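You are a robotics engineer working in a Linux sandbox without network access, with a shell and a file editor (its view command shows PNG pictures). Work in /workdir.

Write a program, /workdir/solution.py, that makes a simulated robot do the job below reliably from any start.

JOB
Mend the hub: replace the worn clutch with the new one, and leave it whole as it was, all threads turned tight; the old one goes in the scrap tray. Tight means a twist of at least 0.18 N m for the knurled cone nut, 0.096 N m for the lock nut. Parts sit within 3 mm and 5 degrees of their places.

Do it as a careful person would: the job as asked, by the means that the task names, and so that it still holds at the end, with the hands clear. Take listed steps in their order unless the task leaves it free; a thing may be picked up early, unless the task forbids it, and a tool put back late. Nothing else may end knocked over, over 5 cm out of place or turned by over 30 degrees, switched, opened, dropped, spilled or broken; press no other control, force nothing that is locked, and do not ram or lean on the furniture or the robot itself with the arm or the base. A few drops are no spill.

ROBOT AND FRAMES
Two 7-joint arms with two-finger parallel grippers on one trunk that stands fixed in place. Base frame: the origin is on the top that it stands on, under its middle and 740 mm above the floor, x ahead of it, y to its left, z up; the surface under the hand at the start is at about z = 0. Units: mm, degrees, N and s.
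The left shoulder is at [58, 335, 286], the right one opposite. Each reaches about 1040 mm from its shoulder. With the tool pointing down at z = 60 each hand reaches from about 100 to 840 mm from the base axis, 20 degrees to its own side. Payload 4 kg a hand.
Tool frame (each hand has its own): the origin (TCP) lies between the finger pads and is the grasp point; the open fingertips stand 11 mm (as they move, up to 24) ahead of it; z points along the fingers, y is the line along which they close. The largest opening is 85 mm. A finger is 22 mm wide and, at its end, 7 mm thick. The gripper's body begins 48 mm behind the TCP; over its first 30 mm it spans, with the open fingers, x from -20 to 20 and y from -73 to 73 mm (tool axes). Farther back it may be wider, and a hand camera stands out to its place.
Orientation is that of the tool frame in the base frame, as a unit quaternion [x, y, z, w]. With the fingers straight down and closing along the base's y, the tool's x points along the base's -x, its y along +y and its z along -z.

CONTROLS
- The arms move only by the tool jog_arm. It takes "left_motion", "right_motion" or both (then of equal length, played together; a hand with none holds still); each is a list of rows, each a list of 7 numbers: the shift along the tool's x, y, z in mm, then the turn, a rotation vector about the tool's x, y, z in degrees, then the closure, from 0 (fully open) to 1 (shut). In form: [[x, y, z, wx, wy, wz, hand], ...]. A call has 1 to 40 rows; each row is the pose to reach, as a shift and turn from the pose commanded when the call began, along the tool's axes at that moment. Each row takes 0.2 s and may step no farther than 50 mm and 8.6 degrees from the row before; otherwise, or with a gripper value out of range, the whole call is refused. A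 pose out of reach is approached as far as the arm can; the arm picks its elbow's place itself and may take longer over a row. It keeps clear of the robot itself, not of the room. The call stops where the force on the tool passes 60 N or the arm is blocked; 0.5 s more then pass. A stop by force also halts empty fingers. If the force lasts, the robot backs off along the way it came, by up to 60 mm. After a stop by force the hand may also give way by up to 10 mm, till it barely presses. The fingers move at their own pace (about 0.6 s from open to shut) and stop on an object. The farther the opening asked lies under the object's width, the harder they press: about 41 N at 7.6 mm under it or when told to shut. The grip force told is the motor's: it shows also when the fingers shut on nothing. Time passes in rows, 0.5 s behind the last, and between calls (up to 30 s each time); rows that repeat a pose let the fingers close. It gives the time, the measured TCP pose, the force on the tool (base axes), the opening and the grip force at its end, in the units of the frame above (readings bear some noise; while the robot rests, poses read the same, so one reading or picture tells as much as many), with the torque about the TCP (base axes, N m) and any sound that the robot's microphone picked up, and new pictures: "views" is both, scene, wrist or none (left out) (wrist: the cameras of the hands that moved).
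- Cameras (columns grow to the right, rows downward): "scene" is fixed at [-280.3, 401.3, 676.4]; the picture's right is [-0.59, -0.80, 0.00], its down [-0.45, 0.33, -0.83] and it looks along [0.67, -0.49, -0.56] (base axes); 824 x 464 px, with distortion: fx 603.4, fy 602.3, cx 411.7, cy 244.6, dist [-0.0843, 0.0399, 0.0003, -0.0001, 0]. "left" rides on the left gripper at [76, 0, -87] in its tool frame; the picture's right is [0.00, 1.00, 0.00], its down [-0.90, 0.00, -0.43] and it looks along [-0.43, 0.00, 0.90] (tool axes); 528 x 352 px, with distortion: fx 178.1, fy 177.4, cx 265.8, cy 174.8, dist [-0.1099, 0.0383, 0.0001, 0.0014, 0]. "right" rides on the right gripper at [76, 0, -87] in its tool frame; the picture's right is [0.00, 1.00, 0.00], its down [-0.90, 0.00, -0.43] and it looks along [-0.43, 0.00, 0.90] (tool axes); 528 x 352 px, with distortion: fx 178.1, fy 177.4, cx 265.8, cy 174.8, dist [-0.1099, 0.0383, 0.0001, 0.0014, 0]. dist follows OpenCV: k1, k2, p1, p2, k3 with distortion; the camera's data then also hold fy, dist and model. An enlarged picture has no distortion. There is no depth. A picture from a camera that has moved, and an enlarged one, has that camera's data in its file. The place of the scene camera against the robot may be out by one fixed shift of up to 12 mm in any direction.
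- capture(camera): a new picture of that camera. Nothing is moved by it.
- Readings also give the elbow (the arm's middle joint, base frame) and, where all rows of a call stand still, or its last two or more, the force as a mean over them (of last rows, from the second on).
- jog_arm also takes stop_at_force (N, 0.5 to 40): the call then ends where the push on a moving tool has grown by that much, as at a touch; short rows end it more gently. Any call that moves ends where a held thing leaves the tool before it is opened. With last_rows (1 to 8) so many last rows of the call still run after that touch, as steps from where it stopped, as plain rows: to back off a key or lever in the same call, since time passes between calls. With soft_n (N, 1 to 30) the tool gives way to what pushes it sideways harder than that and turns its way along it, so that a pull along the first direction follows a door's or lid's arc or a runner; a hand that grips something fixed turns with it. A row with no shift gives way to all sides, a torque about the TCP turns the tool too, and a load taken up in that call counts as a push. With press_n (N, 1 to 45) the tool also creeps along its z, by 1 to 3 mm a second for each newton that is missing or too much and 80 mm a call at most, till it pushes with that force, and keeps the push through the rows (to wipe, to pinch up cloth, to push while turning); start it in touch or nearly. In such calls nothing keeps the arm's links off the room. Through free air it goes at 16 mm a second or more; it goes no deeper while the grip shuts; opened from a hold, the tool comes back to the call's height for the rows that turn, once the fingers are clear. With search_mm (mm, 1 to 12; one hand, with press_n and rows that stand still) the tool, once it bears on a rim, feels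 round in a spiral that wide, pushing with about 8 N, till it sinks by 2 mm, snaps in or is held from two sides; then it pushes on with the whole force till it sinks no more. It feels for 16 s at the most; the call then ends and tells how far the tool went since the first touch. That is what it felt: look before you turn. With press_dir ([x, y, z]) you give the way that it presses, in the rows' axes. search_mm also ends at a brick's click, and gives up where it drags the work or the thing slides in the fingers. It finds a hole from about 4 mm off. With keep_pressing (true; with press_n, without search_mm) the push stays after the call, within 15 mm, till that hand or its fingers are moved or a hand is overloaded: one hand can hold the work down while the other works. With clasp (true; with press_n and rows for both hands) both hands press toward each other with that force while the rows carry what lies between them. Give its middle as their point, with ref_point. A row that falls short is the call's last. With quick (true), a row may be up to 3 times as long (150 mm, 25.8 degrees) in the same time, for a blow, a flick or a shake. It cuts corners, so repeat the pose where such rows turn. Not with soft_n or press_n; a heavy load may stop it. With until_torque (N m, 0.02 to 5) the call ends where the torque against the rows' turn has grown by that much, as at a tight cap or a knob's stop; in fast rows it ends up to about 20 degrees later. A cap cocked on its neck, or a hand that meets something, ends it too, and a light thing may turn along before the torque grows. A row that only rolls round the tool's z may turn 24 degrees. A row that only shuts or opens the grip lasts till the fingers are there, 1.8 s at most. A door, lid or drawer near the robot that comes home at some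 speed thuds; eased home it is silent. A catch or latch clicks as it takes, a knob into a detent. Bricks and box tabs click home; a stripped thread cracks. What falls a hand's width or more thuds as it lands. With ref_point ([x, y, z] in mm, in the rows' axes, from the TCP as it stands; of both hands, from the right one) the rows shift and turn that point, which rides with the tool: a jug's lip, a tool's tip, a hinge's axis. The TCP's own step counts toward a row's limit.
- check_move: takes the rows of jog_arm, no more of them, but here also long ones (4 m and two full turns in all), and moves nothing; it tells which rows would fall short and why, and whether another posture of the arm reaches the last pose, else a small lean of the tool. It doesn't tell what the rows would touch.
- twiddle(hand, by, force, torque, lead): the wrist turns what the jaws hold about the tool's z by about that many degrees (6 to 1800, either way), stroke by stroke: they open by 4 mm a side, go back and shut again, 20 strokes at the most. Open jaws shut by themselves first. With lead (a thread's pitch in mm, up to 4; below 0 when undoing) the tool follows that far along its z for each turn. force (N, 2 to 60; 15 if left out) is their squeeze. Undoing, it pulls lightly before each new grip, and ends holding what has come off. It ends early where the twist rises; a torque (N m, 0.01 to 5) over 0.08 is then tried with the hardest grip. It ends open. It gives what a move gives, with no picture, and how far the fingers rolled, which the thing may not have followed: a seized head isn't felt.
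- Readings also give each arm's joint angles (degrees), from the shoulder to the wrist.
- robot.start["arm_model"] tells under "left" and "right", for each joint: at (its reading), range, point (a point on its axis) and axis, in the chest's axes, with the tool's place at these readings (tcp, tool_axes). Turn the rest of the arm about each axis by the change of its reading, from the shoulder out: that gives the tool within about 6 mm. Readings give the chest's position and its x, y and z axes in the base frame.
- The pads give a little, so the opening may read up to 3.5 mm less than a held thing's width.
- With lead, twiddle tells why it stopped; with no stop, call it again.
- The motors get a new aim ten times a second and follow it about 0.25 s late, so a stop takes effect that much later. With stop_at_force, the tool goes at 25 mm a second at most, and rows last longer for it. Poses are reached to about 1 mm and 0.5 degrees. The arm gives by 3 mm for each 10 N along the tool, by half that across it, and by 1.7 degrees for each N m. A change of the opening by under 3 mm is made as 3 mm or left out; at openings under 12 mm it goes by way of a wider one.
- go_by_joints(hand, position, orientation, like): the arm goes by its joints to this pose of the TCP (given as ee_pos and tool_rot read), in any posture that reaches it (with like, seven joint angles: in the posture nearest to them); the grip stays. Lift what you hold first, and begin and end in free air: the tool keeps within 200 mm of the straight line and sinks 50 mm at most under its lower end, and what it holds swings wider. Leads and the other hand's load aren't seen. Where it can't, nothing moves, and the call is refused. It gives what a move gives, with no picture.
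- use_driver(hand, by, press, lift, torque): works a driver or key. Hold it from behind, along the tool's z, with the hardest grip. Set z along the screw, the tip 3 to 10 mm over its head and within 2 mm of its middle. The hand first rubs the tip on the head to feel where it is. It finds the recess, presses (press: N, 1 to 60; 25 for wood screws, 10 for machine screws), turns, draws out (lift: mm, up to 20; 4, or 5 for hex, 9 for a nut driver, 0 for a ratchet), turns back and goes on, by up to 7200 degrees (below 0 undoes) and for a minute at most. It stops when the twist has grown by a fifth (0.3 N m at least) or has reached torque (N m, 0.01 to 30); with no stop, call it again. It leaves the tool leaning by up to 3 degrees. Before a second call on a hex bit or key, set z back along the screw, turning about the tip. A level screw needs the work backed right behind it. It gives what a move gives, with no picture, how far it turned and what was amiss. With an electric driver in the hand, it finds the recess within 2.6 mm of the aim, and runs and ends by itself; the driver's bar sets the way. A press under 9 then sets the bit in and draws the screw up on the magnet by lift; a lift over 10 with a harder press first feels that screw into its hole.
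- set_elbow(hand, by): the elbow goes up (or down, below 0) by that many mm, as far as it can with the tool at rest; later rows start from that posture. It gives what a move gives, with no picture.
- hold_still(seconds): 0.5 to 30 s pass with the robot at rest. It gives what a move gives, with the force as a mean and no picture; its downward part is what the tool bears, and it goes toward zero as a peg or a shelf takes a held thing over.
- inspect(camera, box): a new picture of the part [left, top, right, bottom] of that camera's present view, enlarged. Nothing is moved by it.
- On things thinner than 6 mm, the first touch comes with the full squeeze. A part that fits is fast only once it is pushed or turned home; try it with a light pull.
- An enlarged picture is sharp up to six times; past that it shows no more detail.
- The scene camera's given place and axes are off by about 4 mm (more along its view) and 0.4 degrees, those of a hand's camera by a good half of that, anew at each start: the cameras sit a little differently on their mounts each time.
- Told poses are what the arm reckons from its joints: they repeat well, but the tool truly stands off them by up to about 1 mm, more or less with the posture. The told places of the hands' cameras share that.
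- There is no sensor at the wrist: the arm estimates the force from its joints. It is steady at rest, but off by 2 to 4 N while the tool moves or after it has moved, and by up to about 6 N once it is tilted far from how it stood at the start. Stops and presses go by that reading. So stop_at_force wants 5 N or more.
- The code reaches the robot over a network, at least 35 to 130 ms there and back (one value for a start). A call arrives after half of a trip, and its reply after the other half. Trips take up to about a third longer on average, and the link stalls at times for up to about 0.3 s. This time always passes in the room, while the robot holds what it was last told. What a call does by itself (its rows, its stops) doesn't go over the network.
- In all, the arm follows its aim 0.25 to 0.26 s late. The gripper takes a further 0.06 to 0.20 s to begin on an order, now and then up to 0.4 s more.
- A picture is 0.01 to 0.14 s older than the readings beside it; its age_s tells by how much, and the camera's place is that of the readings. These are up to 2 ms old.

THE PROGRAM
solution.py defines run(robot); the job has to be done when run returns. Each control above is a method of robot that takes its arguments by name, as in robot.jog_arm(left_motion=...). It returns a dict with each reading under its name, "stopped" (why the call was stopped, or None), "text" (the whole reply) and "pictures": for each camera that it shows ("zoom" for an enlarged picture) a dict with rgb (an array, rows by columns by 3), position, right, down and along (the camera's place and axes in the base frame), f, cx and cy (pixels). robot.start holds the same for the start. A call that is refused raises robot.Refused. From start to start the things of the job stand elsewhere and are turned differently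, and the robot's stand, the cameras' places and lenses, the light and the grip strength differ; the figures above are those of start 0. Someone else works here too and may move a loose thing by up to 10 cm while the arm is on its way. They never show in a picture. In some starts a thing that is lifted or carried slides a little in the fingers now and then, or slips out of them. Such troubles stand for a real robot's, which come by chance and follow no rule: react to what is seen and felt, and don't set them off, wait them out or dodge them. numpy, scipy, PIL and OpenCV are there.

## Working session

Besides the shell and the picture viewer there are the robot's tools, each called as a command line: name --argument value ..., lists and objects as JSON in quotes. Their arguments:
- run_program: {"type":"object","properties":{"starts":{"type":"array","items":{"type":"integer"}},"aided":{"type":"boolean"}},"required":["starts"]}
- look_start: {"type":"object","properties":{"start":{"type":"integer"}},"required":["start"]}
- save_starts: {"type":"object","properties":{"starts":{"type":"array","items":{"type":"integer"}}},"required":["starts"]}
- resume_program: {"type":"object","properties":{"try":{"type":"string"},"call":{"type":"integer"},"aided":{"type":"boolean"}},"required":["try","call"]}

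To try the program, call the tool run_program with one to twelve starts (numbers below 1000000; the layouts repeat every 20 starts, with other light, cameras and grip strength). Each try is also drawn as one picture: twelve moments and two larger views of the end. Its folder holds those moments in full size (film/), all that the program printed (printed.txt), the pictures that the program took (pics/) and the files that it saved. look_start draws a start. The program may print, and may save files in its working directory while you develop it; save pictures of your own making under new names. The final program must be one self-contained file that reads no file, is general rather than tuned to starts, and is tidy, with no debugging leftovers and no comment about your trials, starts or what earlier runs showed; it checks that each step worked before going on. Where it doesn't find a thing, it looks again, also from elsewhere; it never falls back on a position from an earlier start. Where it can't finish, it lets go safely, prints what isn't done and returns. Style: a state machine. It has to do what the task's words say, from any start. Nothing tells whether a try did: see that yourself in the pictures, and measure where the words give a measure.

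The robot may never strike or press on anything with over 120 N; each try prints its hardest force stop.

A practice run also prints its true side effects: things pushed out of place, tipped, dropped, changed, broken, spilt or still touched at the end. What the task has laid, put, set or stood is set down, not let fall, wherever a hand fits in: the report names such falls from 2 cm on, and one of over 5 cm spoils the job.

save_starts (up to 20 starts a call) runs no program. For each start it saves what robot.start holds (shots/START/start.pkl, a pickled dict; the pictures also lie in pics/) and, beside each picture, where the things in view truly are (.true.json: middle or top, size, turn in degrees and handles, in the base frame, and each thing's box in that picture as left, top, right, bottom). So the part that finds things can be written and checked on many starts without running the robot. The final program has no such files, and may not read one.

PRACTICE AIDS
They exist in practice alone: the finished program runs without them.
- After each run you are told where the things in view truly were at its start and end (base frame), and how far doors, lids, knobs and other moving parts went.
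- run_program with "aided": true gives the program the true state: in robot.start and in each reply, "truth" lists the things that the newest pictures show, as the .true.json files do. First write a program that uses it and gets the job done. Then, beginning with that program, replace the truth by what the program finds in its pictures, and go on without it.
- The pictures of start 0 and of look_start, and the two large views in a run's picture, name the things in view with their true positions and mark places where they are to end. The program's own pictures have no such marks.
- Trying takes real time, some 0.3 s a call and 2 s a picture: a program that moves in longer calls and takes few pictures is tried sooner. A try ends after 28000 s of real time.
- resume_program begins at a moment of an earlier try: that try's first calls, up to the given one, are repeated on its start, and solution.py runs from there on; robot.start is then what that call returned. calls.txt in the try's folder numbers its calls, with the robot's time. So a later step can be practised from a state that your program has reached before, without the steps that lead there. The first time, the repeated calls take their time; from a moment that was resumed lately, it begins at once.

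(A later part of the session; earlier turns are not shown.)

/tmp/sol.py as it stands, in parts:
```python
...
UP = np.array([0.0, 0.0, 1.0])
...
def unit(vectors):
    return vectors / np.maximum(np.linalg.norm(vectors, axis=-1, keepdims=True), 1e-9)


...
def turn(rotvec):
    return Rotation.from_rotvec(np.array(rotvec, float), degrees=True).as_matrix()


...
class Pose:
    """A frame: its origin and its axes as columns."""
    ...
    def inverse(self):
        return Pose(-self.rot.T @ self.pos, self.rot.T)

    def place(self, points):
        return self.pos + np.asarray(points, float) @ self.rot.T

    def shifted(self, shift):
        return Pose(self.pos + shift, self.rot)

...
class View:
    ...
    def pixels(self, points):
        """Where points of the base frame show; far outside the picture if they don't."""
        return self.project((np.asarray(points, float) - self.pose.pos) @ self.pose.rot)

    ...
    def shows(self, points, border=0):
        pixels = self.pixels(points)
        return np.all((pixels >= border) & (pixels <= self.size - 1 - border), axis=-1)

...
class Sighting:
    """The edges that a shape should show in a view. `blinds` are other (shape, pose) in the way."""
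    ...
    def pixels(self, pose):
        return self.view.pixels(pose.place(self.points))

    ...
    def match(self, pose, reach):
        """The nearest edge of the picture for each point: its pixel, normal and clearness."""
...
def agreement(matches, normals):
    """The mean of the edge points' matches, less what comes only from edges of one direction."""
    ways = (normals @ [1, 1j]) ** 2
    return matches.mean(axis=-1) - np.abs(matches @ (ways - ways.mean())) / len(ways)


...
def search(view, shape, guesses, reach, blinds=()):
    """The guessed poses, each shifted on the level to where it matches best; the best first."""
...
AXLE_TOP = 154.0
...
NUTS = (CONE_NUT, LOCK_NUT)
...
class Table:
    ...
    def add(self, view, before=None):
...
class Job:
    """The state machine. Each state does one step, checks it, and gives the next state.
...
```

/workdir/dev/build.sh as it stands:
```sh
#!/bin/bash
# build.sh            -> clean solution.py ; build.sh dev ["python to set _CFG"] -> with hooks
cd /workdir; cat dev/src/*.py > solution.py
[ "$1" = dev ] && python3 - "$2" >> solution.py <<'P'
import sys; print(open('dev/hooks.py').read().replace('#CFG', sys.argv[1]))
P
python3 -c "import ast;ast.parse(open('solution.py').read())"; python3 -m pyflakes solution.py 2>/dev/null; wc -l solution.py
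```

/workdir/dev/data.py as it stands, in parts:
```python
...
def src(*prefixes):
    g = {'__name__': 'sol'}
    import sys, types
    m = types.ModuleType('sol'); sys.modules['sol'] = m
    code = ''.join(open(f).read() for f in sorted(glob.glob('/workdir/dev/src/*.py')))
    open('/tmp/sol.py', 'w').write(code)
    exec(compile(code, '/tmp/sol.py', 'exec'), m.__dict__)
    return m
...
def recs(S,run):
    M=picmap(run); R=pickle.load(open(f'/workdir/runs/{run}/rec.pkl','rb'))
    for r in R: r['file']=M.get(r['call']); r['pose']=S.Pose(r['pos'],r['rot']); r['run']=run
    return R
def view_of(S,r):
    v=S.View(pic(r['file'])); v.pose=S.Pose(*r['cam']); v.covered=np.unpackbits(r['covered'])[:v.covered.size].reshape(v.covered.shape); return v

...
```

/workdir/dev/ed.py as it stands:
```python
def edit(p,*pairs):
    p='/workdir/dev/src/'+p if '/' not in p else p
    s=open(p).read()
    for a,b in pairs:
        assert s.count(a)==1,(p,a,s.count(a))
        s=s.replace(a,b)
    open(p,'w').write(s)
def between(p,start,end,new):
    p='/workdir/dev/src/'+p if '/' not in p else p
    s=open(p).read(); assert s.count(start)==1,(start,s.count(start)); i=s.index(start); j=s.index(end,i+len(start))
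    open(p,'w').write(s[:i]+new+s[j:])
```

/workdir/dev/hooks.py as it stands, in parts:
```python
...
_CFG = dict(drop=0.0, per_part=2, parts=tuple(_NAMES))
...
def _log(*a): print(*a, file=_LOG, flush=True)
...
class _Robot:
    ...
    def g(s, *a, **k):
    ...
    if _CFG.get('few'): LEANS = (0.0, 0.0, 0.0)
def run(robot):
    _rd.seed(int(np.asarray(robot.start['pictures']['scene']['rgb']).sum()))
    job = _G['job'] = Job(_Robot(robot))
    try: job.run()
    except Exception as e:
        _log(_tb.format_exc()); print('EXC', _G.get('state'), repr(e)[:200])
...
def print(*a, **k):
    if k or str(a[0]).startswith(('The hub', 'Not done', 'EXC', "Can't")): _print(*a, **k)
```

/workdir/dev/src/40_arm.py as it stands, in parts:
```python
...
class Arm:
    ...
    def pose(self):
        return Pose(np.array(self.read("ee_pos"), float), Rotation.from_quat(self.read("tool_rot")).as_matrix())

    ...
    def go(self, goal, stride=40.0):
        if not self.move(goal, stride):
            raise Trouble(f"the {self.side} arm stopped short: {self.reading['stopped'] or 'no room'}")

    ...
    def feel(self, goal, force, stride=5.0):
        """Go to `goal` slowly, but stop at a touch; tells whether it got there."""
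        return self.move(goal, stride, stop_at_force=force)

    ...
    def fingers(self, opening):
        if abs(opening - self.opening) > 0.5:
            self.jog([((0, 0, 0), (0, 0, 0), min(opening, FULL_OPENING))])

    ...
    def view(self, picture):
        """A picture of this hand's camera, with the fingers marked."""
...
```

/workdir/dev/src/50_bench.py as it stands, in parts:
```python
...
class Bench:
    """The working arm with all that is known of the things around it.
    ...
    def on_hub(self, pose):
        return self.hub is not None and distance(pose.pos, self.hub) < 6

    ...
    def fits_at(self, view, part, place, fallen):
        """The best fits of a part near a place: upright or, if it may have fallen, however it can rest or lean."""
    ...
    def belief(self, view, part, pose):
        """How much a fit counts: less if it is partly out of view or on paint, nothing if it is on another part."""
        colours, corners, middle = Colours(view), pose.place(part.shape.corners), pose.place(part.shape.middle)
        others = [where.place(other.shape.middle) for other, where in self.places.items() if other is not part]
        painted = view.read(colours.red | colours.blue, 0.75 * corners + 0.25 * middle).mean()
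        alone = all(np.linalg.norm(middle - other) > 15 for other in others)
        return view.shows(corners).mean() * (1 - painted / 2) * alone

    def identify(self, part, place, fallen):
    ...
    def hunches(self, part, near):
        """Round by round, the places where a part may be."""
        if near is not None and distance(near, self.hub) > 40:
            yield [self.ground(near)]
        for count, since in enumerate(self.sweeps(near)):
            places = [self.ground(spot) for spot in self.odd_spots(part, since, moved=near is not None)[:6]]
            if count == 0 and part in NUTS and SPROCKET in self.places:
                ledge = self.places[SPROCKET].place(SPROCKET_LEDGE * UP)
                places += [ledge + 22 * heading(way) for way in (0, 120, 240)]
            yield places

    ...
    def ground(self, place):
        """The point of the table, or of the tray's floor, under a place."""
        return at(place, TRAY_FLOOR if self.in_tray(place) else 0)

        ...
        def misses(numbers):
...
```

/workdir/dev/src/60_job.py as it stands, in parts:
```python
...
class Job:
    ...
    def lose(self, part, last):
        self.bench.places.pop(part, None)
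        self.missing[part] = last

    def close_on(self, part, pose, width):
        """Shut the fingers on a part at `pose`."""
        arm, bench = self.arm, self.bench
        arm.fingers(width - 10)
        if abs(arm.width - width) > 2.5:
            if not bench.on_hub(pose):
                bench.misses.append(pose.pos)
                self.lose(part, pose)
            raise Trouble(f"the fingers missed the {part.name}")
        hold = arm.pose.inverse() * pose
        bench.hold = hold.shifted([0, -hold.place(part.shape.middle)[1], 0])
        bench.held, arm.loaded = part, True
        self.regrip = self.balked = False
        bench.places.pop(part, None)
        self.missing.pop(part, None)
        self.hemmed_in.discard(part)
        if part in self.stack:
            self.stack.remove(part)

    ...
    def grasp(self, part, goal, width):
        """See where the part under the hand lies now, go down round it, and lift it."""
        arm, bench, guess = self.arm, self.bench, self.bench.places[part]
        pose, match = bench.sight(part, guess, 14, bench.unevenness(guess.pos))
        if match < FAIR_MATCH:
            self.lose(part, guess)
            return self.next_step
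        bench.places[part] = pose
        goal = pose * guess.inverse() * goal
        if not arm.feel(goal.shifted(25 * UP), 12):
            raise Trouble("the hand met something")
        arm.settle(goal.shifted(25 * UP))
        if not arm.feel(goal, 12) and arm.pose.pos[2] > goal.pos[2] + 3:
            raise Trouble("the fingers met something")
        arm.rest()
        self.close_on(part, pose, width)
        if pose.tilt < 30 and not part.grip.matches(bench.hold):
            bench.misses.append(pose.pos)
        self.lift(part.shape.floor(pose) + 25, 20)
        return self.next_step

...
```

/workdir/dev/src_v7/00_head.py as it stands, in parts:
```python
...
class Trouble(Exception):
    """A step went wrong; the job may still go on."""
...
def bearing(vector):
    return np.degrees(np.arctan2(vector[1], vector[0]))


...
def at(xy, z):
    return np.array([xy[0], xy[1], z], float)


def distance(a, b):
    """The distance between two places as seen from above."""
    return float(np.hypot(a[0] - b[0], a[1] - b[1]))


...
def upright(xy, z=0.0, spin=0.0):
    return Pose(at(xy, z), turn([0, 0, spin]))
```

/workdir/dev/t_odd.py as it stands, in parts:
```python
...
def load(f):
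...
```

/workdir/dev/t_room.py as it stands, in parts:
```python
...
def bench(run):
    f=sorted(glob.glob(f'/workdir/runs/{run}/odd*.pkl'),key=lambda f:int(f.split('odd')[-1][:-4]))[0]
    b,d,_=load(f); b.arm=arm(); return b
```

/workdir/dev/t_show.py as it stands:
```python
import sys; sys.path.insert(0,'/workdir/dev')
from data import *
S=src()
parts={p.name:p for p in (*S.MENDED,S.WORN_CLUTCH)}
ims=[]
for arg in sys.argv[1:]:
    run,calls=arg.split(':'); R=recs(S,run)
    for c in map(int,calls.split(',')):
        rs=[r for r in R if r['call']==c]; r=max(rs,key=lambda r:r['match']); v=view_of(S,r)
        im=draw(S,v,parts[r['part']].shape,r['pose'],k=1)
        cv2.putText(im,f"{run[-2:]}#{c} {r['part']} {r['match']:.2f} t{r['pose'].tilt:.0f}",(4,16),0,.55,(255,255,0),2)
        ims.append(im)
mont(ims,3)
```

```bash
cd /workdir && L=runs/034_start129/log.txt; sed -n 128,150p $L | cut -c1-200; sed -n 150,470p $L | python3 -c "
import sys,re
best={}
out=[]
for l in sys.stdin:
    m=re.match(r'\s+#(\d+) SEE .* m=([-\d.]+)',l)
    if m:
        k=m.group(1)
        if k not in best: best[k]=len(out); out.append(l)
        elif float(m.group(2))>float(re.search(r'm=([-\d.]+)',out[best[k]]).group(1)): out[best[k]]=l
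    elif re.search('STATE|ODD',l): out.append(l)
print(''.join(x[:80].rstrip()+'\n' for x in out))"; python3 dev/t_show.py 034_start129:137,189,312,649,743,756 2>&1 | tail -3
```

```text
  #123 jog4 t=302 p=[209.1  99.9 159.7] yaw=-0 ln=0.1 F=[0 1 1] w=42.0 g=0 tz=-0.02 q3567=[-1, 1, 54, -72] ez=655 
  #125 jog1 t=304 p=[209.1 100.  160.2] yaw=-0 ln=0.1 F=[0 1 1] w=25.5 g=41 tz=-0.02 q3567=[-1, 1, 54, -72] ez=655 
  #126 jog7 t=306 p=[209.6  99.8 194.4] yaw=-0 ln=0.1 F=[0 0 0] w=25.5 g=40 tz=-0.06 q3567=[-1, 1, 59, -71] ez=664 
STATE set_down #126 t=306 stack=3 held=cone nut
  #128 jog2 t=308 p=[209.5 100.2 235.1] yaw=-0 ln=0.1 F=[1 1 0] w=14.7 g=0 tz=-0.04 q3567=[-1, 1, 66, -71] ez=672 stopped in row 2 : the held thing left the tool; the commanded pose is now the measure
TROUBLE set_down the part has left the fingers
STATE recover #128 t=308 stack=3 held=cone nut
  #130 jog1 t=311 p=[209.5 100.2 235. ] yaw=-0 ln=0.1 F=[1 1 0] w=50.7 g=0 tz=-0.04 q3567=[-1, 1, 66, -71] ez=671 
  #131 jog1 t=312 p=[209.5 100.2 235. ] yaw=-0 ln=0.1 F=[2 1 0] w=50.7 g=0 tz=-0.04 q3567=[-1, 1, 66, -71] ez=671 
STATE take_off #131 t=312 stack=3 held=None
  #132 jog1 t=312 p=[209.5 100.2 235. ] yaw=-0 ln=0.1 F=[2 1 0] w=42.0 g=0 tz=-0.04 q3567=[-1, 1, 66, -71] ez=671 
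  #134 jog1 t=314 p=[209.5 100.2 235. ] yaw=-0 ln=0.1 F=[1 1 0] w=42.0 g=0 tz=-0.05 q3567=[-1, 1, 66, -71] ez=671 
  #135 jog1 t=314 p=[209.2 100.  204.2] yaw=-0 ln=0.1 F=[0 0 1] w=42.0 g=0 tz=-0.08 q3567=[-1, 1, 61, -72] ez=666 
   APPROACH n=24 got=0
   #137 SEE cone nut hub m=0.18 [207.3  98.7 140.1] tilt=0 az=-0 err=[ -2.7   0.7 -14.9] ttilt=23 tyaw=114.0 
   #137 SEE cone nut hub m=0.18 [207.3  98.7 140.1] tilt=0 az=-0 err=[ -2.7   0.7 -14.9] ttilt=23 tyaw=114.0 
TROUBLE take_off the cone nut isn't on the hub
  TRUTH lock nut [110. 190.   5.] 0; cone nut [210.  98. 155.] 23; sprocket [210. 100. 112.] 0; shell [210. 100.  74.] 0; new clutch [223. -26.  12.] 0
STATE recover #139 t=315 stack=3 held=None
  #141 jog1 t=318 p=[209.7  99.6 210. ] yaw=-0 ln=0.1 F=[0 1 0] w=42.0 g=0 tz=-0.01 q3567=[-1, 1, 62, -71] ez=667 
STATE search_for #141 t=318 stack=3 held=None
  LOST cone nut near [209.8 100.1 208.8] truth ([210.0, 98.0, 155.0], 23, 114.0)
  #145 jog1 t=321 p=[209.7  99.8 209.8] yaw=-0 ln=0.1 F=[0 1 1] w=84.9 g=0 tz=-0.02 q3567=[-1, 1, 62, -71] ez=667 
   ODD cone nut 7 [[130, 190], [190, 270]]
   #172 SEE cone nut table m=0.33 [109.3 190.    6. ] tilt=0 az=-0 err=[-100.7
   #176 SEE cone nut table m=0.05 [199.  257.   12.5] tilt=90 az=-180 err=[ -11.
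   #181 SEE cone nut table m=0.34 [235.1 125.1 129.6] tilt=90 az=179 err=[ 25.1
   #185 SEE cone nut hub m=0.27 [212.5  98.1 126.8] tilt=25 az=114 err=[  2.5
   #189 SEE cone nut table m=0.39 [189.9 142.9 130. ] tilt=90 az=-0 err=[-20.1
   #193 SEE cone nut hub m=0.30 [209.4 104.2 129.1] tilt=38 az=26 err=[ -0.6   6
   #197 SEE cone nut table m=0.29 [199.2  57.5 130. ] tilt=90 az=-157 err=[-10.8
   #201 SEE cone nut table m=0.32 [208.7 106.5 128.3] tilt=43 az=11 err=[ -1.3
   ODD cone nut 11 [[570, -220], [570, -380], [210, -370], [530, -330], [550, -9
   #226 SEE cone nut table m=0.06 [ 594.1 -214.7   12.5] tilt=90 az=180 err=[ 38
   #232 SEE cone nut table m=0.12 [ 577.8 -400.1   12.5] tilt=90 az=96 err=[ 367
   #239 SEE cone nut table m=0.24 [ 226.7 -351.8   12.5] tilt=90 az=-83 err=[  1
   #244 SEE cone nut table m=0.26 [ 213.2 -335.7    8.7] tilt=20 az=63 err=[   3
   #249 SEE cone nut table m=0.05 [ 524.2 -305.5   12.5] tilt=90 az=180 err=[ 31
   #256 SEE cone nut table m=0.06 [564.7 -82.6  12.5] tilt=90 az=-168 err=[ 354.
   #263 SEE cone nut table m=0.06 [ 457.  -255.5   12.5] tilt=90 az=0 err=[ 247.
   ODD cone nut 15 [[680, 190], [680, -200], [90, 540], [20, 240], [410, -180],
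   #307 SEE cone nut table m=0.39 [ 684.  -196.    12.5] tilt=90 az=-0 err=[ 474
   #312 SEE cone nut table m=0.41 [ 689.1 -204.9   12.5] tilt=90 az=89 err=[ 479
   #319 SEE cone nut table m=0.03 [ 32.9 227.7  12.5] tilt=90 az=-180 err=[-177.
```

View /workdir/pics/a.png

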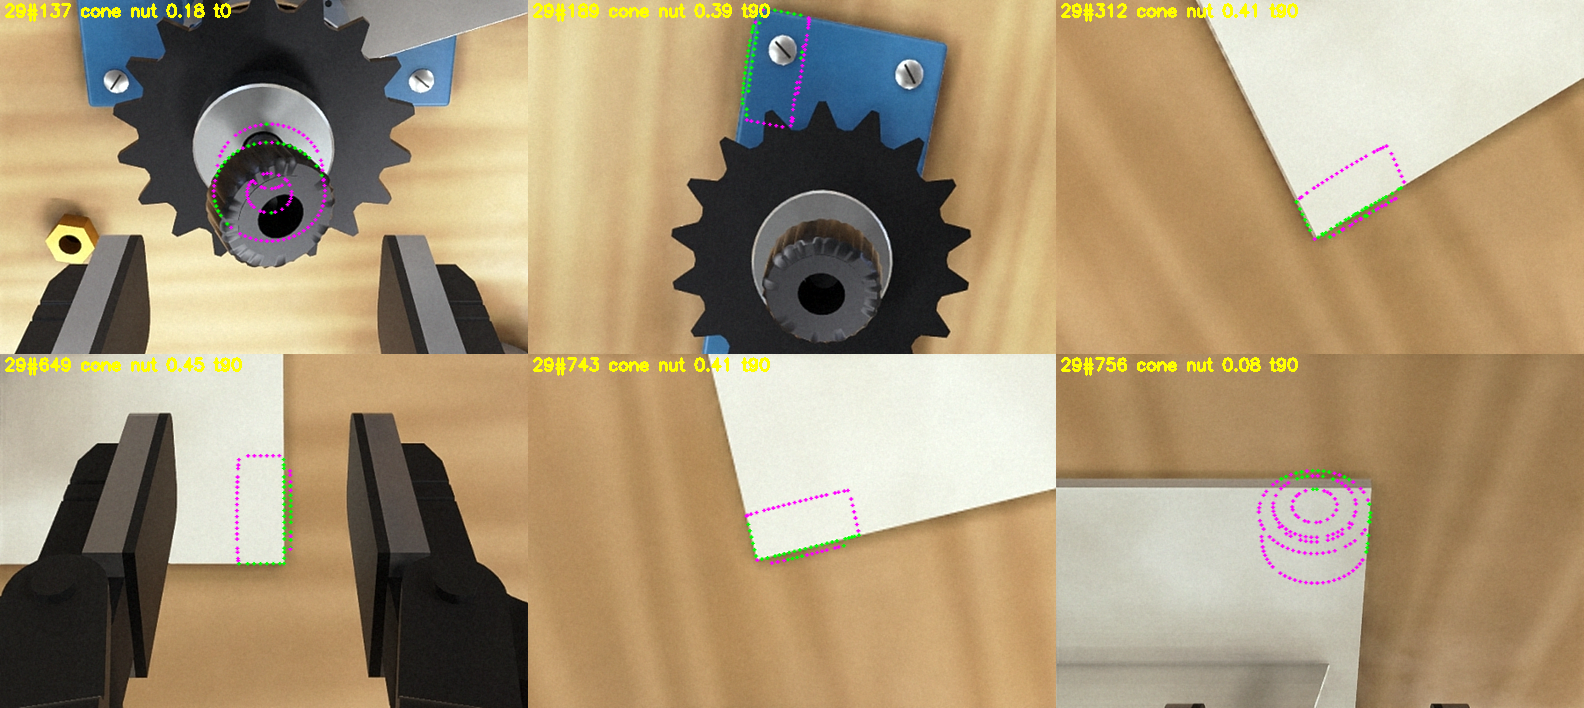

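```bash
cd /workdir; cat dev/src/20_fit.py; cat dev/t_ident.py
```

```text
# ---------------------------------------------------------------- shapes and their edges in pictures

SURE_MATCH, GOOD_MATCH, FAIR_MATCH = 0.45, 0.3, 0.22
BY_MATCH = itemgetter(1)


@dataclass(frozen=True)
class Section:
    """A slice of a turned part; `sides` is 6 for a hexagon, more for teeth, 0 if it is round.

    A flat, or a gap between teeth, faces along x.
    """
    bottom: float
    top: float
    radius: float
    taper: float = 0.0
    sides: int = 0
    ribbed: bool = False

    def radius_at(self, height, angle):
        radius = self.radius + self.taper * (height - self.bottom)
        if not self.sides:
            return radius + 0 * angle
        off = np.abs(wrap(angle, 360 / self.sides))
        if self.sides == 6:
            return radius / np.cos(np.radians(off))
        return radius * np.interp(off * self.sides / 180, [0.0, 0.22, 0.87], [0.835, 0.845, 1.0])

    def rim(self, height):
        count = 12 * self.sides or 12 * round(2 + self.radius / 4)
        angles = (np.arange(count) + 0.5) * 360 / count
        before, after = (self.radius_at(height, a)[:, None] * heading(a) for a in (angles - 0.1, angles + 0.1))
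        return (before + after) / 2 + height * UP, unit(after - before)

    def lines(self, eye):
        """The edges that run along it: a hexagon's corners, or where the sight from `eye` grazes it, and ribs."""
        cosine = self.radius_at(eye[2], 0.0) / max(np.hypot(eye[0], eye[1]), 1e-6)
        graze = np.degrees(np.arccos(np.clip(cosine, -1, 1)))
        if self.sides:
            angles = np.arange(30, 360, 60) if self.sides == 6 else []
        else:
            angles = [bearing(eye) + side * graze for side in (-1, 1) if abs(cosine) < 1]
            angles += [bearing(eye) + off for off in range(-165, 180, 30) if self.ribbed and abs(off) < graze - 25]
        heights = np.arange(self.bottom + 1, self.top - 0.5, 1.5)[:, None]
        return [(self.radius_at(heights, angle) * heading(angle) + heights * UP,
                 0 * heights + unit(UP + self.taper * heading(angle))) for angle in angles]


class Shape:
    """A turned part standing on its foot, given by sections of its outside and of its bore."""

    def __init__(self, outside, bore=()):
        self.outside, self.bore = outside, bore
        self.height = max(section.top for section in outside)
        self.radius = max(section.radius for section in outside)
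        self.sides = max(section.sides for section in outside)
        self.rims = list({(height, round(section.radius_at(height, 0.0), 1)): section.rim(height)
                          for section in (*outside, *bore) for height in (section.bottom, section.top)}.values())
        self.corners = np.concatenate([points for points, _ in self.rims])
        self.middle = self.height / 2 * UP
        self.size = np.linalg.norm(self.corners - self.middle, axis=1).max()
        self.reach = max(25, 0.8 * self.size)

    def resting(self, place, rot):
        """The pose with these axes in which it touches the level of `place`, its middle right above."""
        return Pose(place - at(rot @ self.middle, (self.corners @ rot[2]).min()), rot)

    def flipped(self, pose):
        """The pose in the same place with its ends swapped."""
        return pose * Pose(self.height * UP, turn([180, 0, 0]))

    def floor(self, pose):
        """The level on which it rests at that pose."""
        return max(pose.place(self.corners)[:, 2].min(), 0.0)

    def contains(self, points):
        height, radius = points[..., 2], np.hypot(points[..., 0], points[..., 1])
        angle = np.degrees(np.arctan2(points[..., 1], points[..., 0]))
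        inside = np.zeros(height.shape, bool)
        for section in self.outside:
            inside |= ((height >= section.bottom) & (height <= section.top)
                       & (radius < section.radius_at(height, angle) - 0.05))
        for section in self.bore:
            inside &= ((height < section.bottom) | (height > section.top)
                       | (radius > section.radius_at(height, angle) + 0.05))
        return inside

    def hides(self, points, eye):
        steps = np.concatenate([np.arange(0.4, 6, 0.8), np.arange(7, 90, 2.0)])
        return self.contains(points[:, None] + unit(eye - points)[:, None] * steps[:, None]).any(axis=1)

    def edges(self, eye):
        """Points and tangents of the rims and outlines that show from `eye`."""
        lines = self.rims + [line for section in self.outside for line in section.lines(eye)]
        points, tangents = (np.concatenate(arrays) for arrays in zip(*lines))
        shown = ~self.hides(points, eye)
        return points[shown], tangents[shown]


class Sighting:
    """The edges that a shape should show in a view. `blinds` are other (shape, pose) in the way."""

    def __init__(self, view, shape, pose, blinds=()):
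        self.view = view
        points, tangents = shape.edges(pose.inverse().place(view.pose.pos))
        placed = pose.place(points)
        shown = view.shows(placed, 3) & (view.read(view.covered, placed) == 0)
        for other, where in blinds:
            back = where.inverse()
            shown &= ~other.hides(back.place(placed), back.place(view.pose.pos))
        cells = np.round(view.pixels(placed[shown]) / (1.3 * view.scale(pose.pos)))
        kept = np.flatnonzero(shown)[np.unique(cells @ [1, 1e4], return_index=True)[1]]
        self.points, self.tangents = points[kept], tangents[kept]

    def pixels(self, pose):
        return self.view.pixels(pose.place(self.points))

    def normals(self, pose):
        along = unit(self.view.pixels(pose.place(self.points + 0.1 * self.tangents)) - self.pixels(pose))
        return along[:, ::-1] * [1, -1]

    def response(self, pixels, normals, blur):
        """The gradient across each edge, and how clearly it is an edge of that way (up to 1)."""
        size, first, second = np.moveaxis(sample(self.view.tensor(blur), pixels), -1, 0)
        nx, ny = normals.T
        aligned = first * (nx * nx - ny * ny) + second * 2 * nx * ny
        return np.sqrt(np.maximum(size + aligned, 0) / 2), aligned / (size + 0.03 ** 2)

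    def scores(self, pose, shifts, blur):
        """How well the edges match with the pose shifted by each of `shifts`."""
        if len(self.points) < 12:
            return np.zeros(len(shifts))
        pixels = self.view.pixels(pose.place(self.points) + shifts[:, None])
        normals = self.normals(pose)
        return agreement(self.response(pixels, normals, blur)[1], normals)

    def match(self, pose, reach):
        """The nearest edge of the picture for each point: its pixel, normal and clearness."""
        pixels, normals = self.pixels(pose), self.normals(pose)
        offsets = np.arange(-reach - 0.5, reach + 0.6, 0.5)
        across, clear = self.response(pixels + offsets[:, None, None] * normals, normals, 1.0)
        before, middle, after = across[:-2], across[1:-1], across[2:]
        merit = ((middle > before) & (middle >= after)) * np.clip(clear[1:-1], 0, 1)
        best = np.argmax(merit * middle ** 0.3 * np.exp(-(offsets[1:-1, None] / reach) ** 2), axis=0)
        before, middle, after, merit = (a[best, np.arange(len(best))] for a in (before, middle, after, merit))
        offset = offsets[1:-1][best] + 0.25 * (after - before) / np.maximum(2 * middle - before - after, 1e-9)
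        return pixels + np.where(merit > 0, offset, 0)[:, None] * normals, normals, merit


def agreement(matches, normals):
    """The mean of the edge points' matches, less what comes only from edges of one direction."""
    ways = (normals @ [1, 1j]) ** 2
    return matches.mean(axis=-1) - np.abs(matches @ (ways - ways.mean())) / len(ways)


def spots(reach, step):
    """Level shifts on a grid within a circle."""
    line = np.arange(-np.ceil(reach / step), np.ceil(reach / step) + 1) * step
    grid = np.stack(np.meshgrid(line, line, [0.0]), -1).reshape(-1, 3)
    return grid[np.linalg.norm(grid, axis=1) <= reach + step / 2]


def search(view, shape, guesses, reach, blinds=()):
    """The guessed poses, each shifted on the level to where it matches best; the best first."""
    scale = view.scale(guesses[0].pos)
    blur = max(1.0, round(scale * min(1.0, shape.radius / 15)) * 0.5)
    shifts = spots(reach, 1.6 * blur / scale)
    scores = [Sighting(view, shape, guess, blinds).scores(guess, shifts, blur) for guess in guesses]
    return [guesses[k].shifted(shifts[scores[k].argmax()]) for k in np.argsort(-np.max(scores, axis=1))]


def spins(shape, pose):
    """The pose turned about its axis in steps, if it has corners."""
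    count = 0 if not shape.sides else 4 if pose.on_end else 1
    return [pose.varied([0, 0, 0, 0, 0, 180 / shape.sides * k / count]) for k in range(-count, count)] or [pose]


def refine(view, shape, guess, spread, blinds=(), axes=np.eye(3)):
    """The pose near `guess` that fits best, and its match. `spread`: how far off three shifts and turns may be."""
    sighting, middle = Sighting(view, shape, guess, blinds), guess.place(shape.middle)
    if len(sighting.points) < 12:
        return guess, 0.0

    def pose(numbers):
        rot = turn(axes @ numbers[3:])
        return Pose(middle + axes @ numbers[:3] + rot @ (guess.pos - middle), rot @ guess.rot)

    def misses(numbers):
        return ((sighting.pixels(pose(numbers)) - targets) * normals).sum(axis=1)

    best, stiffness = np.zeros(6), np.array(spread, float) ** -2
    for reach in (6, 4, 2.5, 2):
        targets, normals, merits = sighting.match(pose(best), reach)
        miss, step = misses(best), np.zeros(6)
        slopes = np.column_stack([(misses(best + 0.01 * way) - miss) / 0.01 for way in np.eye(6)])
        for _ in range(6):
            weighted = slopes.T * 0.1 * merits / (1 + ((miss + slopes @ step) / (0.35 * reach)) ** 2)
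            step = -np.linalg.solve(weighted @ slopes + np.diag(stiffness), weighted @ miss + stiffness * best)
        best = best + step
    return pose(best), float(agreement(merits * np.exp(-(misses(best) / 1.5) ** 2), normals))


# offline identify on all recorded search pictures
import sys, time; sys.path.insert(0,'/workdir/dev')
from data import *
from multiprocessing import Pool
S=src(); parts={p.name:p for p in (*S.MENDED,S.WORN_CLUTCH)}
def cases(runs):
    out=[]
    for run in runs:
        try: R=recs(S,run)
        except Exception as e: print(run,e); continue
        seen=set()
        for r in R:
            if r['state'] in('search_for',) and r['call'] not in seen and r['file'] and 'zoom' in r['file']:
                seen.add(r['call']); out.append(r)
    return out
def one(r):
    try: v=view_of(S,r)
    except Exception: return None
    part=parts[r['part']]; sh=part.shape; v=shrink(v,r['pos'])
    o,d=v.pose.pos,v.pose.rot@np.r_[(v.size/2-v.centre)/v.focal,1]
    place=S.at(o+d*(sh.height/2-o[2])/d[2],0)
    b=S.Bench.__new__(S.Bench); b.hub=r['hub']; b.places={}; b.tray=S.upright((9e3,0))
    t=r['truth']
    if t and 'scrap tray' in r['truths'] and S.distance(r['truths']['scrap tray']['centre'],place)<55: place[2]=4
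    t0=time.time(); fits=b.fits_at(v,part,place,True) ; dt=time.time()-t0
    fits=[(p,q*v.shows(p.place(sh.corners)).mean()) for p,q in fits]; pose,m=max(fits,key=lambda f:f[1])
    inview=t is not None and S.distance(t['centre'],place)<max(25,.8*sh.size)+3
    return dict(r=r,pose=(pose.pos,pose.rot),m=m,inview=inview,err=np.linalg.norm(pose.place(sh.middle)-t['centre']) if t else None,tt=t and t['tilt'],tilt=pose.tilt,dt=dt,all=[(round(p.tilt),round(q,2)) for p,q in fits])
if __name__=='__main__':
    runs=[os.path.basename(d) for a in sys.argv[1:] for d in sorted(glob.glob('/workdir/runs/'+a))]
    C=cases(runs); 
    keep=[]; last=None
    for r in C:
        key=(r['run'],r['part'],r['truth'] and tuple(np.round(np.array(r['truth']['centre'])/8)),r['truth'] and r['truth']['tilt'])
        if sum(k==key for k,_ in keep)<3 or r['truth'] is None: keep.append((key,r))
    res=[x for x in Pool(2).map(one,[r for _,r in keep],chunksize=1) if x]
    pickle.dump(res,open('/tmp/ident.pkl','wb'))
    for x in sorted(res,key=lambda x:(x['r']['part'],x['tt'] or 0)):
        if x['inview']: print(x['r']['run'][1:3]+'_'+x['r']['run'][9:],x['r']['call'],x['r']['part'],f"m={x['m']:.2f} t={x['tilt']:.0f}/{x['tt']} e={x['err']:.0f}",'' if x['err']<5 and abs(x['tilt']-x['tt'])<10 else 'BAD',' '.join(f"{a}:{b}" for a,b in x['all']))
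    neg=sorted([x for x in res if not x['inview']],key=lambda x:-x['m'])
    print('NEG',len(neg),[(x['r']['run'][1:3]+'_'+x['r']['run'][9:],x['r']['call'],x['r']['part'][:4],round(x['m'],2),round(x['tilt'])) for x in neg[:12]])
    print('time',np.mean([x['dt'] for x in res]))
```

```bash
cd /workdir && cat dev/data.py | head -60; cat > dev/t_lop.py <<'EOF'
import sys; sys.path.insert(0,'/workdir/dev')
from data import *
from multiprocessing import Pool
S=src(); parts={p.name:p for p in (*S.MENDED,S.WORN_CLUTCH)}
def one(r):
    try: v=view_of(S,r)
    except Exception: return None
    sh=parts[r['part']].shape; pose=r['pose']; g=S.Sighting(v,sh,pose)
    if len(g.points)<12: return None
    tg,n,m=g.match(pose,2); px=g.pixels(pose); m=m*np.exp(-(((px-tg)*n).sum(1)/1.5)**2)
    w=S.unit(px-px.mean(0)); rho=np.linalg.norm(m@(w-w.mean(0)))/max(m.sum(),1e-6)
    t=r['truth']; err=np.linalg.norm(pose.place(sh.middle)-t['centre']) if t else 999
    return dict(run=r['run'],call=r['call'],part=r['part'],m=float(S.agreement(m,n)),rho=rho,err=err,tilt=pose.tilt)
if __name__=='__main__':
    C={}
    for a in sys.argv[1:]:
        for d in sorted(glob.glob('/workdir/runs/'+a)):
            try: R=recs(S,os.path.basename(d))
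            except Exception as e: continue
            if not any(r['truth'] for r in R): continue
            for r in R:
                if r['state']=='search_for' and r['file'] and 'zoom' in r['file'] and r['match']>0.22:
                    k=(r['run'],r['call'])
                    if k not in C or r['match']>C[k]['match']: C[k]=r
    seen={}; keep=[]
    for r in C.values():
        k=(r['run'],r['part'],tuple(np.round(r['pos']/15))); seen[k]=seen.get(k,0)+1
        if seen[k]<=3: keep.append(r)
    res=[x for x in Pool(2).map(one,keep,chunksize=4) if x and x['m']>0.2]
    pickle.dump(res,open('/tmp/lop.pkl','wb'))
    for name,sel in (('true',[x for x in res if x['err']<7]),('false',[x for x in res if x['err']>30])):
        print(name,len(sel))
        for lo,hi in ((.2,.3),(.3,.38),(.38,.45),(.45,1)):
            r=[x['rho'] for x in sel if lo<=x['m']<hi]
            if r: print('  m',lo,hi,'n',len(r),'rho pct 10/50/90/max',np.round(np.percentile(r,[10,50,90,100]),2))
EOF
time python3 dev/t_lop.py '022*' '023*' '024*' '025*' '030*' '032*' '033*' '034*'
```

```text
import glob, json, pickle, os, numpy as np, cv2
np.set_printoptions(precision=2, suppress=True, linewidth=170)
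def src(*prefixes):
    g = {'__name__': 'sol'}
    import sys, types
    m = types.ModuleType('sol'); sys.modules['sol'] = m
    code = ''.join(open(f).read() for f in sorted(glob.glob('/workdir/dev/src/*.py')))
    open('/tmp/sol.py', 'w').write(code)
    exec(compile(code, '/tmp/sol.py', 'exec'), m.__dict__)
    return m
def pic(f):
    c = {k: (np.array(v) if isinstance(v, list) else v) for k, v in json.load(open(f.replace('.png', '.json'))).items()}
    c['rgb'] = cv2.imread(f)[:, :, ::-1].copy(); return c
def truth0(start):
    d = {}
    for f in glob.glob(f'/workdir/shots/{start % 20}/pics/*.true.json'):
        for t in json.load(open(f))['things']:
            d[t['name']] = np.array(t.get('centre', t.get('top'))); d[t['name'] + ' yaw'] = t['yaw']
    return d
def mont(ims, cols, out='/workdir/pics/a.png', w=None):
    if w: ims = [cv2.resize(i, (w, int(i.shape[0]*w/i.shape[1])), interpolation=cv2.INTER_AREA) for i in ims]
    h = max(i.shape[0] for i in ims); w = max(i.shape[1] for i in ims)
    o = np.zeros((h*((len(ims)+cols-1)//cols), w*cols, 3), 'u1')
    for k, i in enumerate(ims): o[k//cols*h:k//cols*h+i.shape[0], k%cols*w:k%cols*w+i.shape[1]] = i
    cv2.imwrite(out, o[:, :, ::-1])
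def draw(S, view, shape, pose, im=None, k=2, col=(0,255,0), blinds=()):
    if im is None: im = cv2.resize(view.rgb, None, fx=k, fy=k, interpolation=cv2.INTER_CUBIC)
    s = S.Sighting(view, shape, pose, blinds)
    if len(s.points):
        _,_,m = s.match(pose, 2)
        for u,q in zip(s.pixels(pose), m): cv2.circle(im, tuple(int(round(v*16)) for v in (u+0.5)*k-0.5), 20, col if q>0.5 else (255,0,255), -1, cv2.LINE_AA, 4)
    return im
def picmap(run):
    calls=[int(l.split()[0].strip(':.')) for l in open(f'/workdir/runs/{run}/calls.txt') if 'inspect' in l or 'capture' in l]
    pics=sorted((f for f in glob.glob(f'/workdir/runs/{run}/pics/*.png') if not os.path.basename(f).startswith('000')), key=lambda f:int(os.path.basename(f).split('_')[0]))
    assert len(calls)==len(pics),(len(calls),len(pics))
    return dict(zip(calls,pics))
def recs(S,run):
    M=picmap(run); R=pickle.load(open(f'/workdir/runs/{run}/rec.pkl','rb'))
    for r in R: r['file']=M.get(r['call']); r['pose']=S.Pose(r['pos'],r['rot']); r['run']=run
    return R
def view_of(S,r):
    v=S.View(pic(r['file'])); v.pose=S.Pose(*r['cam']); v.covered=np.unpackbits(r['covered'])[:v.covered.size].reshape(v.covered.shape); return v

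def shrink(v,pt,most=4.4):
    k=most/v.scale(pt)
    if k<1:
        size=np.round(v.size*k).astype(int); kk=size/v.size
        v.rgb=cv2.resize(v.rgb,tuple(map(int,size)),interpolation=cv2.INTER_AREA); v.covered=cv2.resize(v.covered,tuple(map(int,size)),interpolation=cv2.INTER_NEAREST)
        v.focal=v.focal*kk; v.centre=(v.centre+.5)*kk-.5; v.size=size; v.tensors={}
    return v
true 199
  m 0.2 0.3 n 2 rho pct 10/50/90/max [0.04 0.13 0.21 0.23]
  m 0.3 0.38 n 7 rho pct 10/50/90/max [0.1  0.2  0.25 0.31]
  m 0.38 0.45 n 8 rho pct 10/50/90/max [0.05 0.12 0.16 0.18]
  m 0.45 1 n 182 rho pct 10/50/90/max [0.02 0.05 0.11 0.25]
false 33
  m 0.2 0.3 n 14 rho pct 10/50/90/max [0.23 0.37 0.49 0.54]
  m 0.3 0.38 n 11 rho pct 10/50/90/max [0.1  0.37 0.63 0.66]
  m 0.38 0.45 n 4 rho pct 10/50/90/max [0.28 0.39 0.46 0.49]
  m 0.45 1 n 4 rho pct 10/50/90/max [0.03 0.06 0.21 0.27]
real	0m4.854s
user	0m6.644s
sys	0m1.147s
```

```bash
cd /workdir && grep -n "def on_end" -A 3 dev/src/00_head.py; cat > /tmp/e5.py <<'EOF'
import sys; sys.path.insert(0,'/workdir/dev')
from ed import *
edit('20_fit.py',
('''        return pixels + np.where(merit > 0, offset, 0)[:, None] * normals, normals, merit
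''','''        return pixels + np.where(merit > 0, offset, 0)[:, None] * normals, normals, merit

    def lopsidedness(self, pose):
        """How much the edges that match lie to one side (up to 1), as they do on the corner of a larger thing."""
        if len(self.points) < 12:
            return 1.0
        pixels, merits = self.pixels(pose), self.match(pose, 2)[2]
        ways = unit(pixels - pixels.mean(axis=0))
        return np.linalg.norm(merits @ (ways - ways.mean(axis=0))) / max(merits.sum(), 1)
'''))
edit('50_bench.py',
('''        """How much a fit counts: less if it is partly out of view or on paint, nothing if it is on another part."""
''','''        """How much a fit counts: less if it is partly out of view, on paint or lopsided; nothing on another part."""
'''),
('''        return view.shows(corners).mean() * (1 - painted / 2) * alone
''','''        even = np.clip(1.3 - 2 * Sighting(view, part.shape, pose).lopsidedness(pose), 0, 1)
        return view.shows(corners).mean() * (1 - painted / 2) * even * alone
'''),
('''        """Round by round, the places where a part may be."""
        if near is not None and distance(near, self.hub) > 40:
            yield [self.ground(near)]
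''','''        """Round by round, the places where a part may be. One that fell over the axle may hang on its tip."""
        if near is not None:
            yield [self.ground(near) if distance(near, self.hub) > 40 else at(self.hub, AXLE_TOP - 8)]
'''))
edit('60_job.py',
('''            if not bench.on_hub(pose):
                bench.misses.append(pose.pos)
''','''            if part not in self.stack:
                bench.misses.append(pose.pos)
'''),
('''            self.lose(part, guess)
            return self.next_step
''','''            bench.misses.append(guess.pos)
            self.lose(part, guess)
            raise Trouble(f"the {part.name} isn't where it was")
'''))
edit('/workdir/dev/t_lop.py',("rho=np.linalg.norm(m@(w-w.mean(0)))/max(m.sum(),1e-6)","rho=g.lopsidedness(pose)"))
EOF
python3 /tmp/e5.py; python3 dev/t_lop.py '022*' '023*' '024*' '025*' '030*' '032*' '033*' '034*'; python3 - <<'EOF'
import pickle,numpy as np
R=pickle.load(open('/tmp/lop.pkl','rb'))
f=lambda x:x['m']*np.clip(1.3-2*x['rho'],0,1)
print('true low',[(x['run'][1:3]+x['run'][9:],x['call'],x['part'][:4],round(x['m'],2),round(float(f(x)),2)) for x in sorted(R,key=f) if x['err']<7][:10])
print('false high',[(x['run'][1:3]+x['run'][9:],x['call'],x['part'][:4],round(x['m'],2),round(float(f(x)),2)) for x in sorted(R,key=f)[::-1] if x['err']>30][:14])
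EOF
cat > dev/t_tip.py <<'EOF'
import sys; sys.path.insert(0,'/workdir/dev')
from data import *
S=src(); R=recs(S,'034_start129')
for c in (137,181,185,189,193,197,201):
    r=[r for r in R if r['call']==c][0]; v=view_of(S,r)
    b=S.Bench.__new__(S.Bench); b.hub=r['hub']; b.tray=None; b.places={p:S.upright(b.hub,p.seat) for p in (S.WORN_CLUTCH,S.SHELL,S.SPROCKET)}
    for part in (S.CONE_NUT,S.LOCK_NUT):
        fits=b.fits_at(v,part,S.at(b.hub,S.AXLE_TOP-8),True)
        print(c,part.name,[(np.round(p.place(part.shape.middle)).tolist(),round(p.tilt),round(S.bearing(p.axis)),round(m,2),round(float(m*b.belief(v,part,p)),2)) for p,m in fits])
EOF
python3 dev/t_tip.py
```

```text
110:    def on_end(self):
111-        return abs(self.axis[2]) > 0.95
112-
113-    def near(self, other, shift, angle):
true 199
  m 0.2 0.3 n 2 rho pct 10/50/90/max [0.04 0.12 0.19 0.21]
  m 0.3 0.38 n 7 rho pct 10/50/90/max [0.1  0.15 0.2  0.28]
  m 0.38 0.45 n 8 rho pct 10/50/90/max [0.04 0.1  0.12 0.13]
  m 0.45 1 n 182 rho pct 10/50/90/max [0.01 0.04 0.08 0.22]
false 33
  m 0.2 0.3 n 14 rho pct 10/50/90/max [0.18 0.34 0.45 0.5 ]
  m 0.3 0.38 n 11 rho pct 10/50/90/max [0.11 0.36 0.63 0.67]
  m 0.38 0.45 n 4 rho pct 10/50/90/max [0.24 0.39 0.42 0.43]
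  m 0.45 1 n 4 rho pct 10/50/90/max [0.01 0.03 0.19 0.25]
true low [('2241', 352, 'worn', 0.24, 0.21), ('2241', 345, 'worn', 0.3, 0.22), ('2240', 857, 'new ', 0.28, 0.28), ('2573', 560, 'shel', 0.3, 0.3), ('2240', 828, 'new ', 0.32, 0.32), ('2240', 853, 'new ', 0.33, 0.33), ('2347', 285, 'shel', 0.36, 0.36), ('2347', 526, 'shel', 0.37, 0.37), ('30113', 342, 'shel', 0.38, 0.37), ('2346', 363, 'new ', 0.4, 0.4)]
false high [('2587', 853, 'cone', 0.77, 0.77), ('2243', 383, 'new ', 0.7, 0.7), ('2588', 721, 'shel', 0.66, 0.66), ('2588', 142, 'cone', 0.41, 0.39), ('2344', 673, 'cone', 0.45, 0.36), ('2340', 230, 'worn', 0.34, 0.34), ('34129', 172, 'cone', 0.33, 0.33), ('34129', 197, 'cone', 0.29, 0.29), ('34129', 181, 'cone', 0.33, 0.27), ('2340', 540, 'shel', 0.28, 0.26), ('34129', 748, 'cone', 0.36, 0.23), ('34129', 312, 'cone', 0.37, 0.22), ('34129', 714, 'cone', 0.41, 0.21), ('2340', 635, 'shel', 0.23, 0.21)]
137 cone nut [([208.0, 99.0, 151.0], 0, -93, 0.26, 0.26), ([214.0, 96.0, 159.0], 90, -39, 0.25, 0.23), ([209.0, 99.0, 155.0], 25, -95, 0.52, 0.52)]
137 lock nut [([207.0, 96.0, 152.0], 0, 22, 0.21, 0.18), ([215.0, 97.0, 156.0], 90, -22, 0.21, 0.19), ([209.0, 98.0, 155.0], 159, 82, 0.28, 0.28)]
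181 cone nut [([209.0, 96.0, 151.0], 0, 147, 0.34, 0.34), ([220.0, 95.0, 159.0], 90, 120, 0.25, 0.14), ([209.0, 99.0, 156.0], 22, -89, 0.47, 0.47)]
181 lock nut [([208.0, 96.0, 151.0], 0, 3, 0.28, 0.28), ([211.0, 97.0, 156.0], 90, 86, 0.19, 0.19), ([210.0, 95.0, 155.0], 17, 121, 0.15, 0.15)]
185 cone nut [([209.0, 96.0, 154.0], 0, -111, 0.36, 0.36), ([190.0, 104.0, 158.0], 90, -24, 0.19, 0.16), ([209.0, 97.0, 157.0], 15, -108, 0.5, 0.5)]
185 lock nut [([209.0, 97.0, 151.0], 0, 30, 0.25, 0.22), ([218.0, 91.0, 155.0], 90, 144, 0.2, 0.17), ([209.0, 98.0, 156.0], 162, 66, 0.27, 0.27)]
189 cone nut [([209.0, 98.0, 153.0], 0, 121, 0.31, 0.25), ([214.0, 107.0, 159.0], 90, -145, 0.24, 0.24), ([209.0, 99.0, 155.0], 23, -87, 0.53, 0.53)]
189 lock nut [([210.0, 94.0, 151.0], 0, -81, 0.24, 0.24), ([213.0, 106.0, 157.0], 90, 85, 0.21, 0.21), ([209.0, 98.0, 153.0], 160, 108, 0.26, 0.26)]
193 cone nut [([209.0, 96.0, 153.0], 0, -108, 0.39, 0.39), ([213.0, 87.0, 158.0], 90, 157, 0.21, 0.11), ([209.0, 97.0, 157.0], 16, -114, 0.44, 0.44)]
193 lock nut [([209.0, 97.0, 152.0], 0, 51, 0.26, 0.26), ([186.0, 106.0, 156.0], 90, 180, 0.27, 0.13), ([210.0, 98.0, 159.0], 142, 70, 0.28, 0.28)]
197 cone nut [([209.0, 96.0, 154.0], 0, 118, 0.38, 0.38), ([212.0, 90.0, 158.0], 90, 108, 0.24, 0.19), ([209.0, 98.0, 156.0], 22, -87, 0.46, 0.46)]
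197 lock nut [([209.0, 97.0, 151.0], 0, -67, 0.27, 0.27), ([215.0, 94.0, 156.0], 90, -23, 0.22, 0.19), ([209.0, 95.0, 159.0], 162, -99, 0.28, 0.28)]
201 cone nut [([209.0, 99.0, 151.0], 0, -152, 0.31, 0.31), ([185.0, 100.0, 158.0], 90, 0, 0.26, 0.24), ([209.0, 97.0, 158.0], 18, -111, 0.42, 0.42)]
201 lock nut [([209.0, 97.0, 152.0], 0, -47, 0.24, 0.24), ([218.0, 91.0, 156.0], 90, 144, 0.22, 0.18), ([209.0, 98.0, 156.0], 161, 68, 0.27, 0.27)]
```

```bash
cd /workdir && python3 - <<'EOF'
import sys; sys.path.insert(0,'/workdir/dev')
from ed import *
edit('/workdir/dev/hooks.py',('''def run(robot):
    _rd.seed''','''if _CFG.get('cock'):
    _sd = Job.set_down; _G['cocked'] = set()
    def _set_down(s):
        b, arm, part = s.bench, s.arm, s.bench.held
        if part.name not in _CFG['cock'] or part in _G['cocked'] or distance(arm.aim.pos, b.hub) > 20: return _sd(s)
        _G['cocked'].add(part); _log('  INJECT drop cocked 0')
        rot = arm.aim.rot @ turn([0, 24 if part in NUTS else 12, 0]) @ b.hold.rot
        tool = Pose(at(b.hub, 164) - rot @ (2 * UP), rot) * b.hold.inverse()
        arm.go(tool); arm.feel(tool.shifted(-16 * UP), 6, 1.0)
        arm.loaded = False; arm.fingers(part.opening); arm.go(arm.aim.shifted(55 * UP))
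        raise Trouble('the part has left the fingers')
    _set_down.__name__ = 'set_down'; Job.set_down = _set_down
def run(robot):
    _rd.seed'''))
EOF
dev/build.sh dev "_CFG.update(cock=('lock nut','cone nut','sprocket'))"
```

```text
2005 solution.py
```

run_program --starts '[129,122]' --aided true

```text
start 129: the program ran to its end; ended at 1142 s after 601 calls; force stops 0; side effects: none; picture: runs/035_start129/film.png
truly, at the start (base frame, mm): clutch middle [223.0, -26.0, 12.0], turned 132.0 degrees; hub shell middle [210.0, 100.0, 74.0], turned -90.0 degrees; sprocket driver middle [210.0, 100.0, 112.0], turned -90.0 degrees; knurled cone nut middle [210.0, 100.0, 134.0], turned -90.0 degrees; lock nut middle [210.0, 100.0, 145.0], turned -90.0 degrees; scrap tray top [258.0, -286.0, 4.0], turned -81.0 degrees; hub leaflet middle [464.0, 97.0, 133.0], turned -108.0 degrees
truly, at the end (base frame, mm): clutch middle [210.0, 99.0, 79.0], turned 122.0 degrees; hub shell middle [209.0, 100.0, 74.0], turned 134.0 degrees; sprocket driver middle [210.0, 100.0, 112.0], turned -169.0 degrees; knurled cone nut middle [210.0, 100.0, 134.0], turned 153.0 degrees; lock nut middle [210.0, 100.0, 145.0], turned 169.0 degrees; worn clutch middle [262.0, -282.0, 16.0], turned 13.0 degrees; scrap tray top [258.0, -286.0, 4.0], turned -81.0 degrees; scrap tray middle [258.0, -286.0, 14.0], turned -81.0 degrees; pump valve middle [300.0, -575.0, 36.0], turned -90.0 degrees; shampoo button middle [236.0, -560.0, 18.0], turned -90.0 degrees; pump holder middle [300.0, -630.0, 22.0], turned 0.0 degrees; body wash button middle [236.0, -640.0, 18.0], turned -90.0 degrees; locking bar middle [186.0, -640.0, 9.0], turned -90.0 degrees
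The hub is mended and the worn clutch is in the scrap tray.

start 122: the program ran to its end; ended at 859 s after 484 calls; force stops 0; side effects: none; picture: runs/035_start122/film.png
truly, at the start (base frame, mm): clutch middle [114.0, -71.0, 12.0], turned 21.0 degrees; hub shell middle [160.0, 100.0, 74.0], turned -90.0 degrees; sprocket driver middle [160.0, 100.0, 112.0], turned -90.0 degrees; knurled cone nut middle [160.0, 100.0, 134.0], turned -90.0 degrees; lock nut middle [160.0, 100.0, 145.0], turned -90.0 degrees; scrap tray top [330.0, -256.0, 4.0], turned -105.0 degrees; hub leaflet middle [451.0, 248.0, 133.0], turned -72.0 degrees; scrap tray middle [330.0, -256.0, 14.0], turned -105.0 degrees
truly, at the end (base frame, mm): clutch middle [160.0, 100.0, 79.0], turned 20.0 degrees; hub shell middle [161.0, 100.0, 74.0], turned -92.0 degrees; sprocket driver middle [161.0, 100.0, 112.0], turned -110.0 degrees; knurled cone nut middle [160.0, 100.0, 134.0], turned 99.0 degrees; lock nut middle [160.0, 100.0, 145.0], turned 180.0 degrees; worn clutch middle [333.0, -257.0, 16.0], turned -154.0 degrees; scrap tray top [330.0, -256.0, 4.0], turned -105.0 degrees; scrap tray middle [330.0, -256.0, 14.0], turned -105.0 degrees; pump valve middle [250.0, -575.0, 36.0], turned -90.0 degrees; shampoo button middle [186.0, -560.0, 18.0], turned -90.0 degrees; dispenser leaflet middle [469.0, -620.0, 133.0], turned -90.0 degrees; pump valve middle [250.0, -630.0, 36.0], turned -90.0 degrees; pump holder middle [250.0, -630.0, 22.0], turned 0.0 degrees
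The hub is mended and the worn clutch is in the scrap tray.
```

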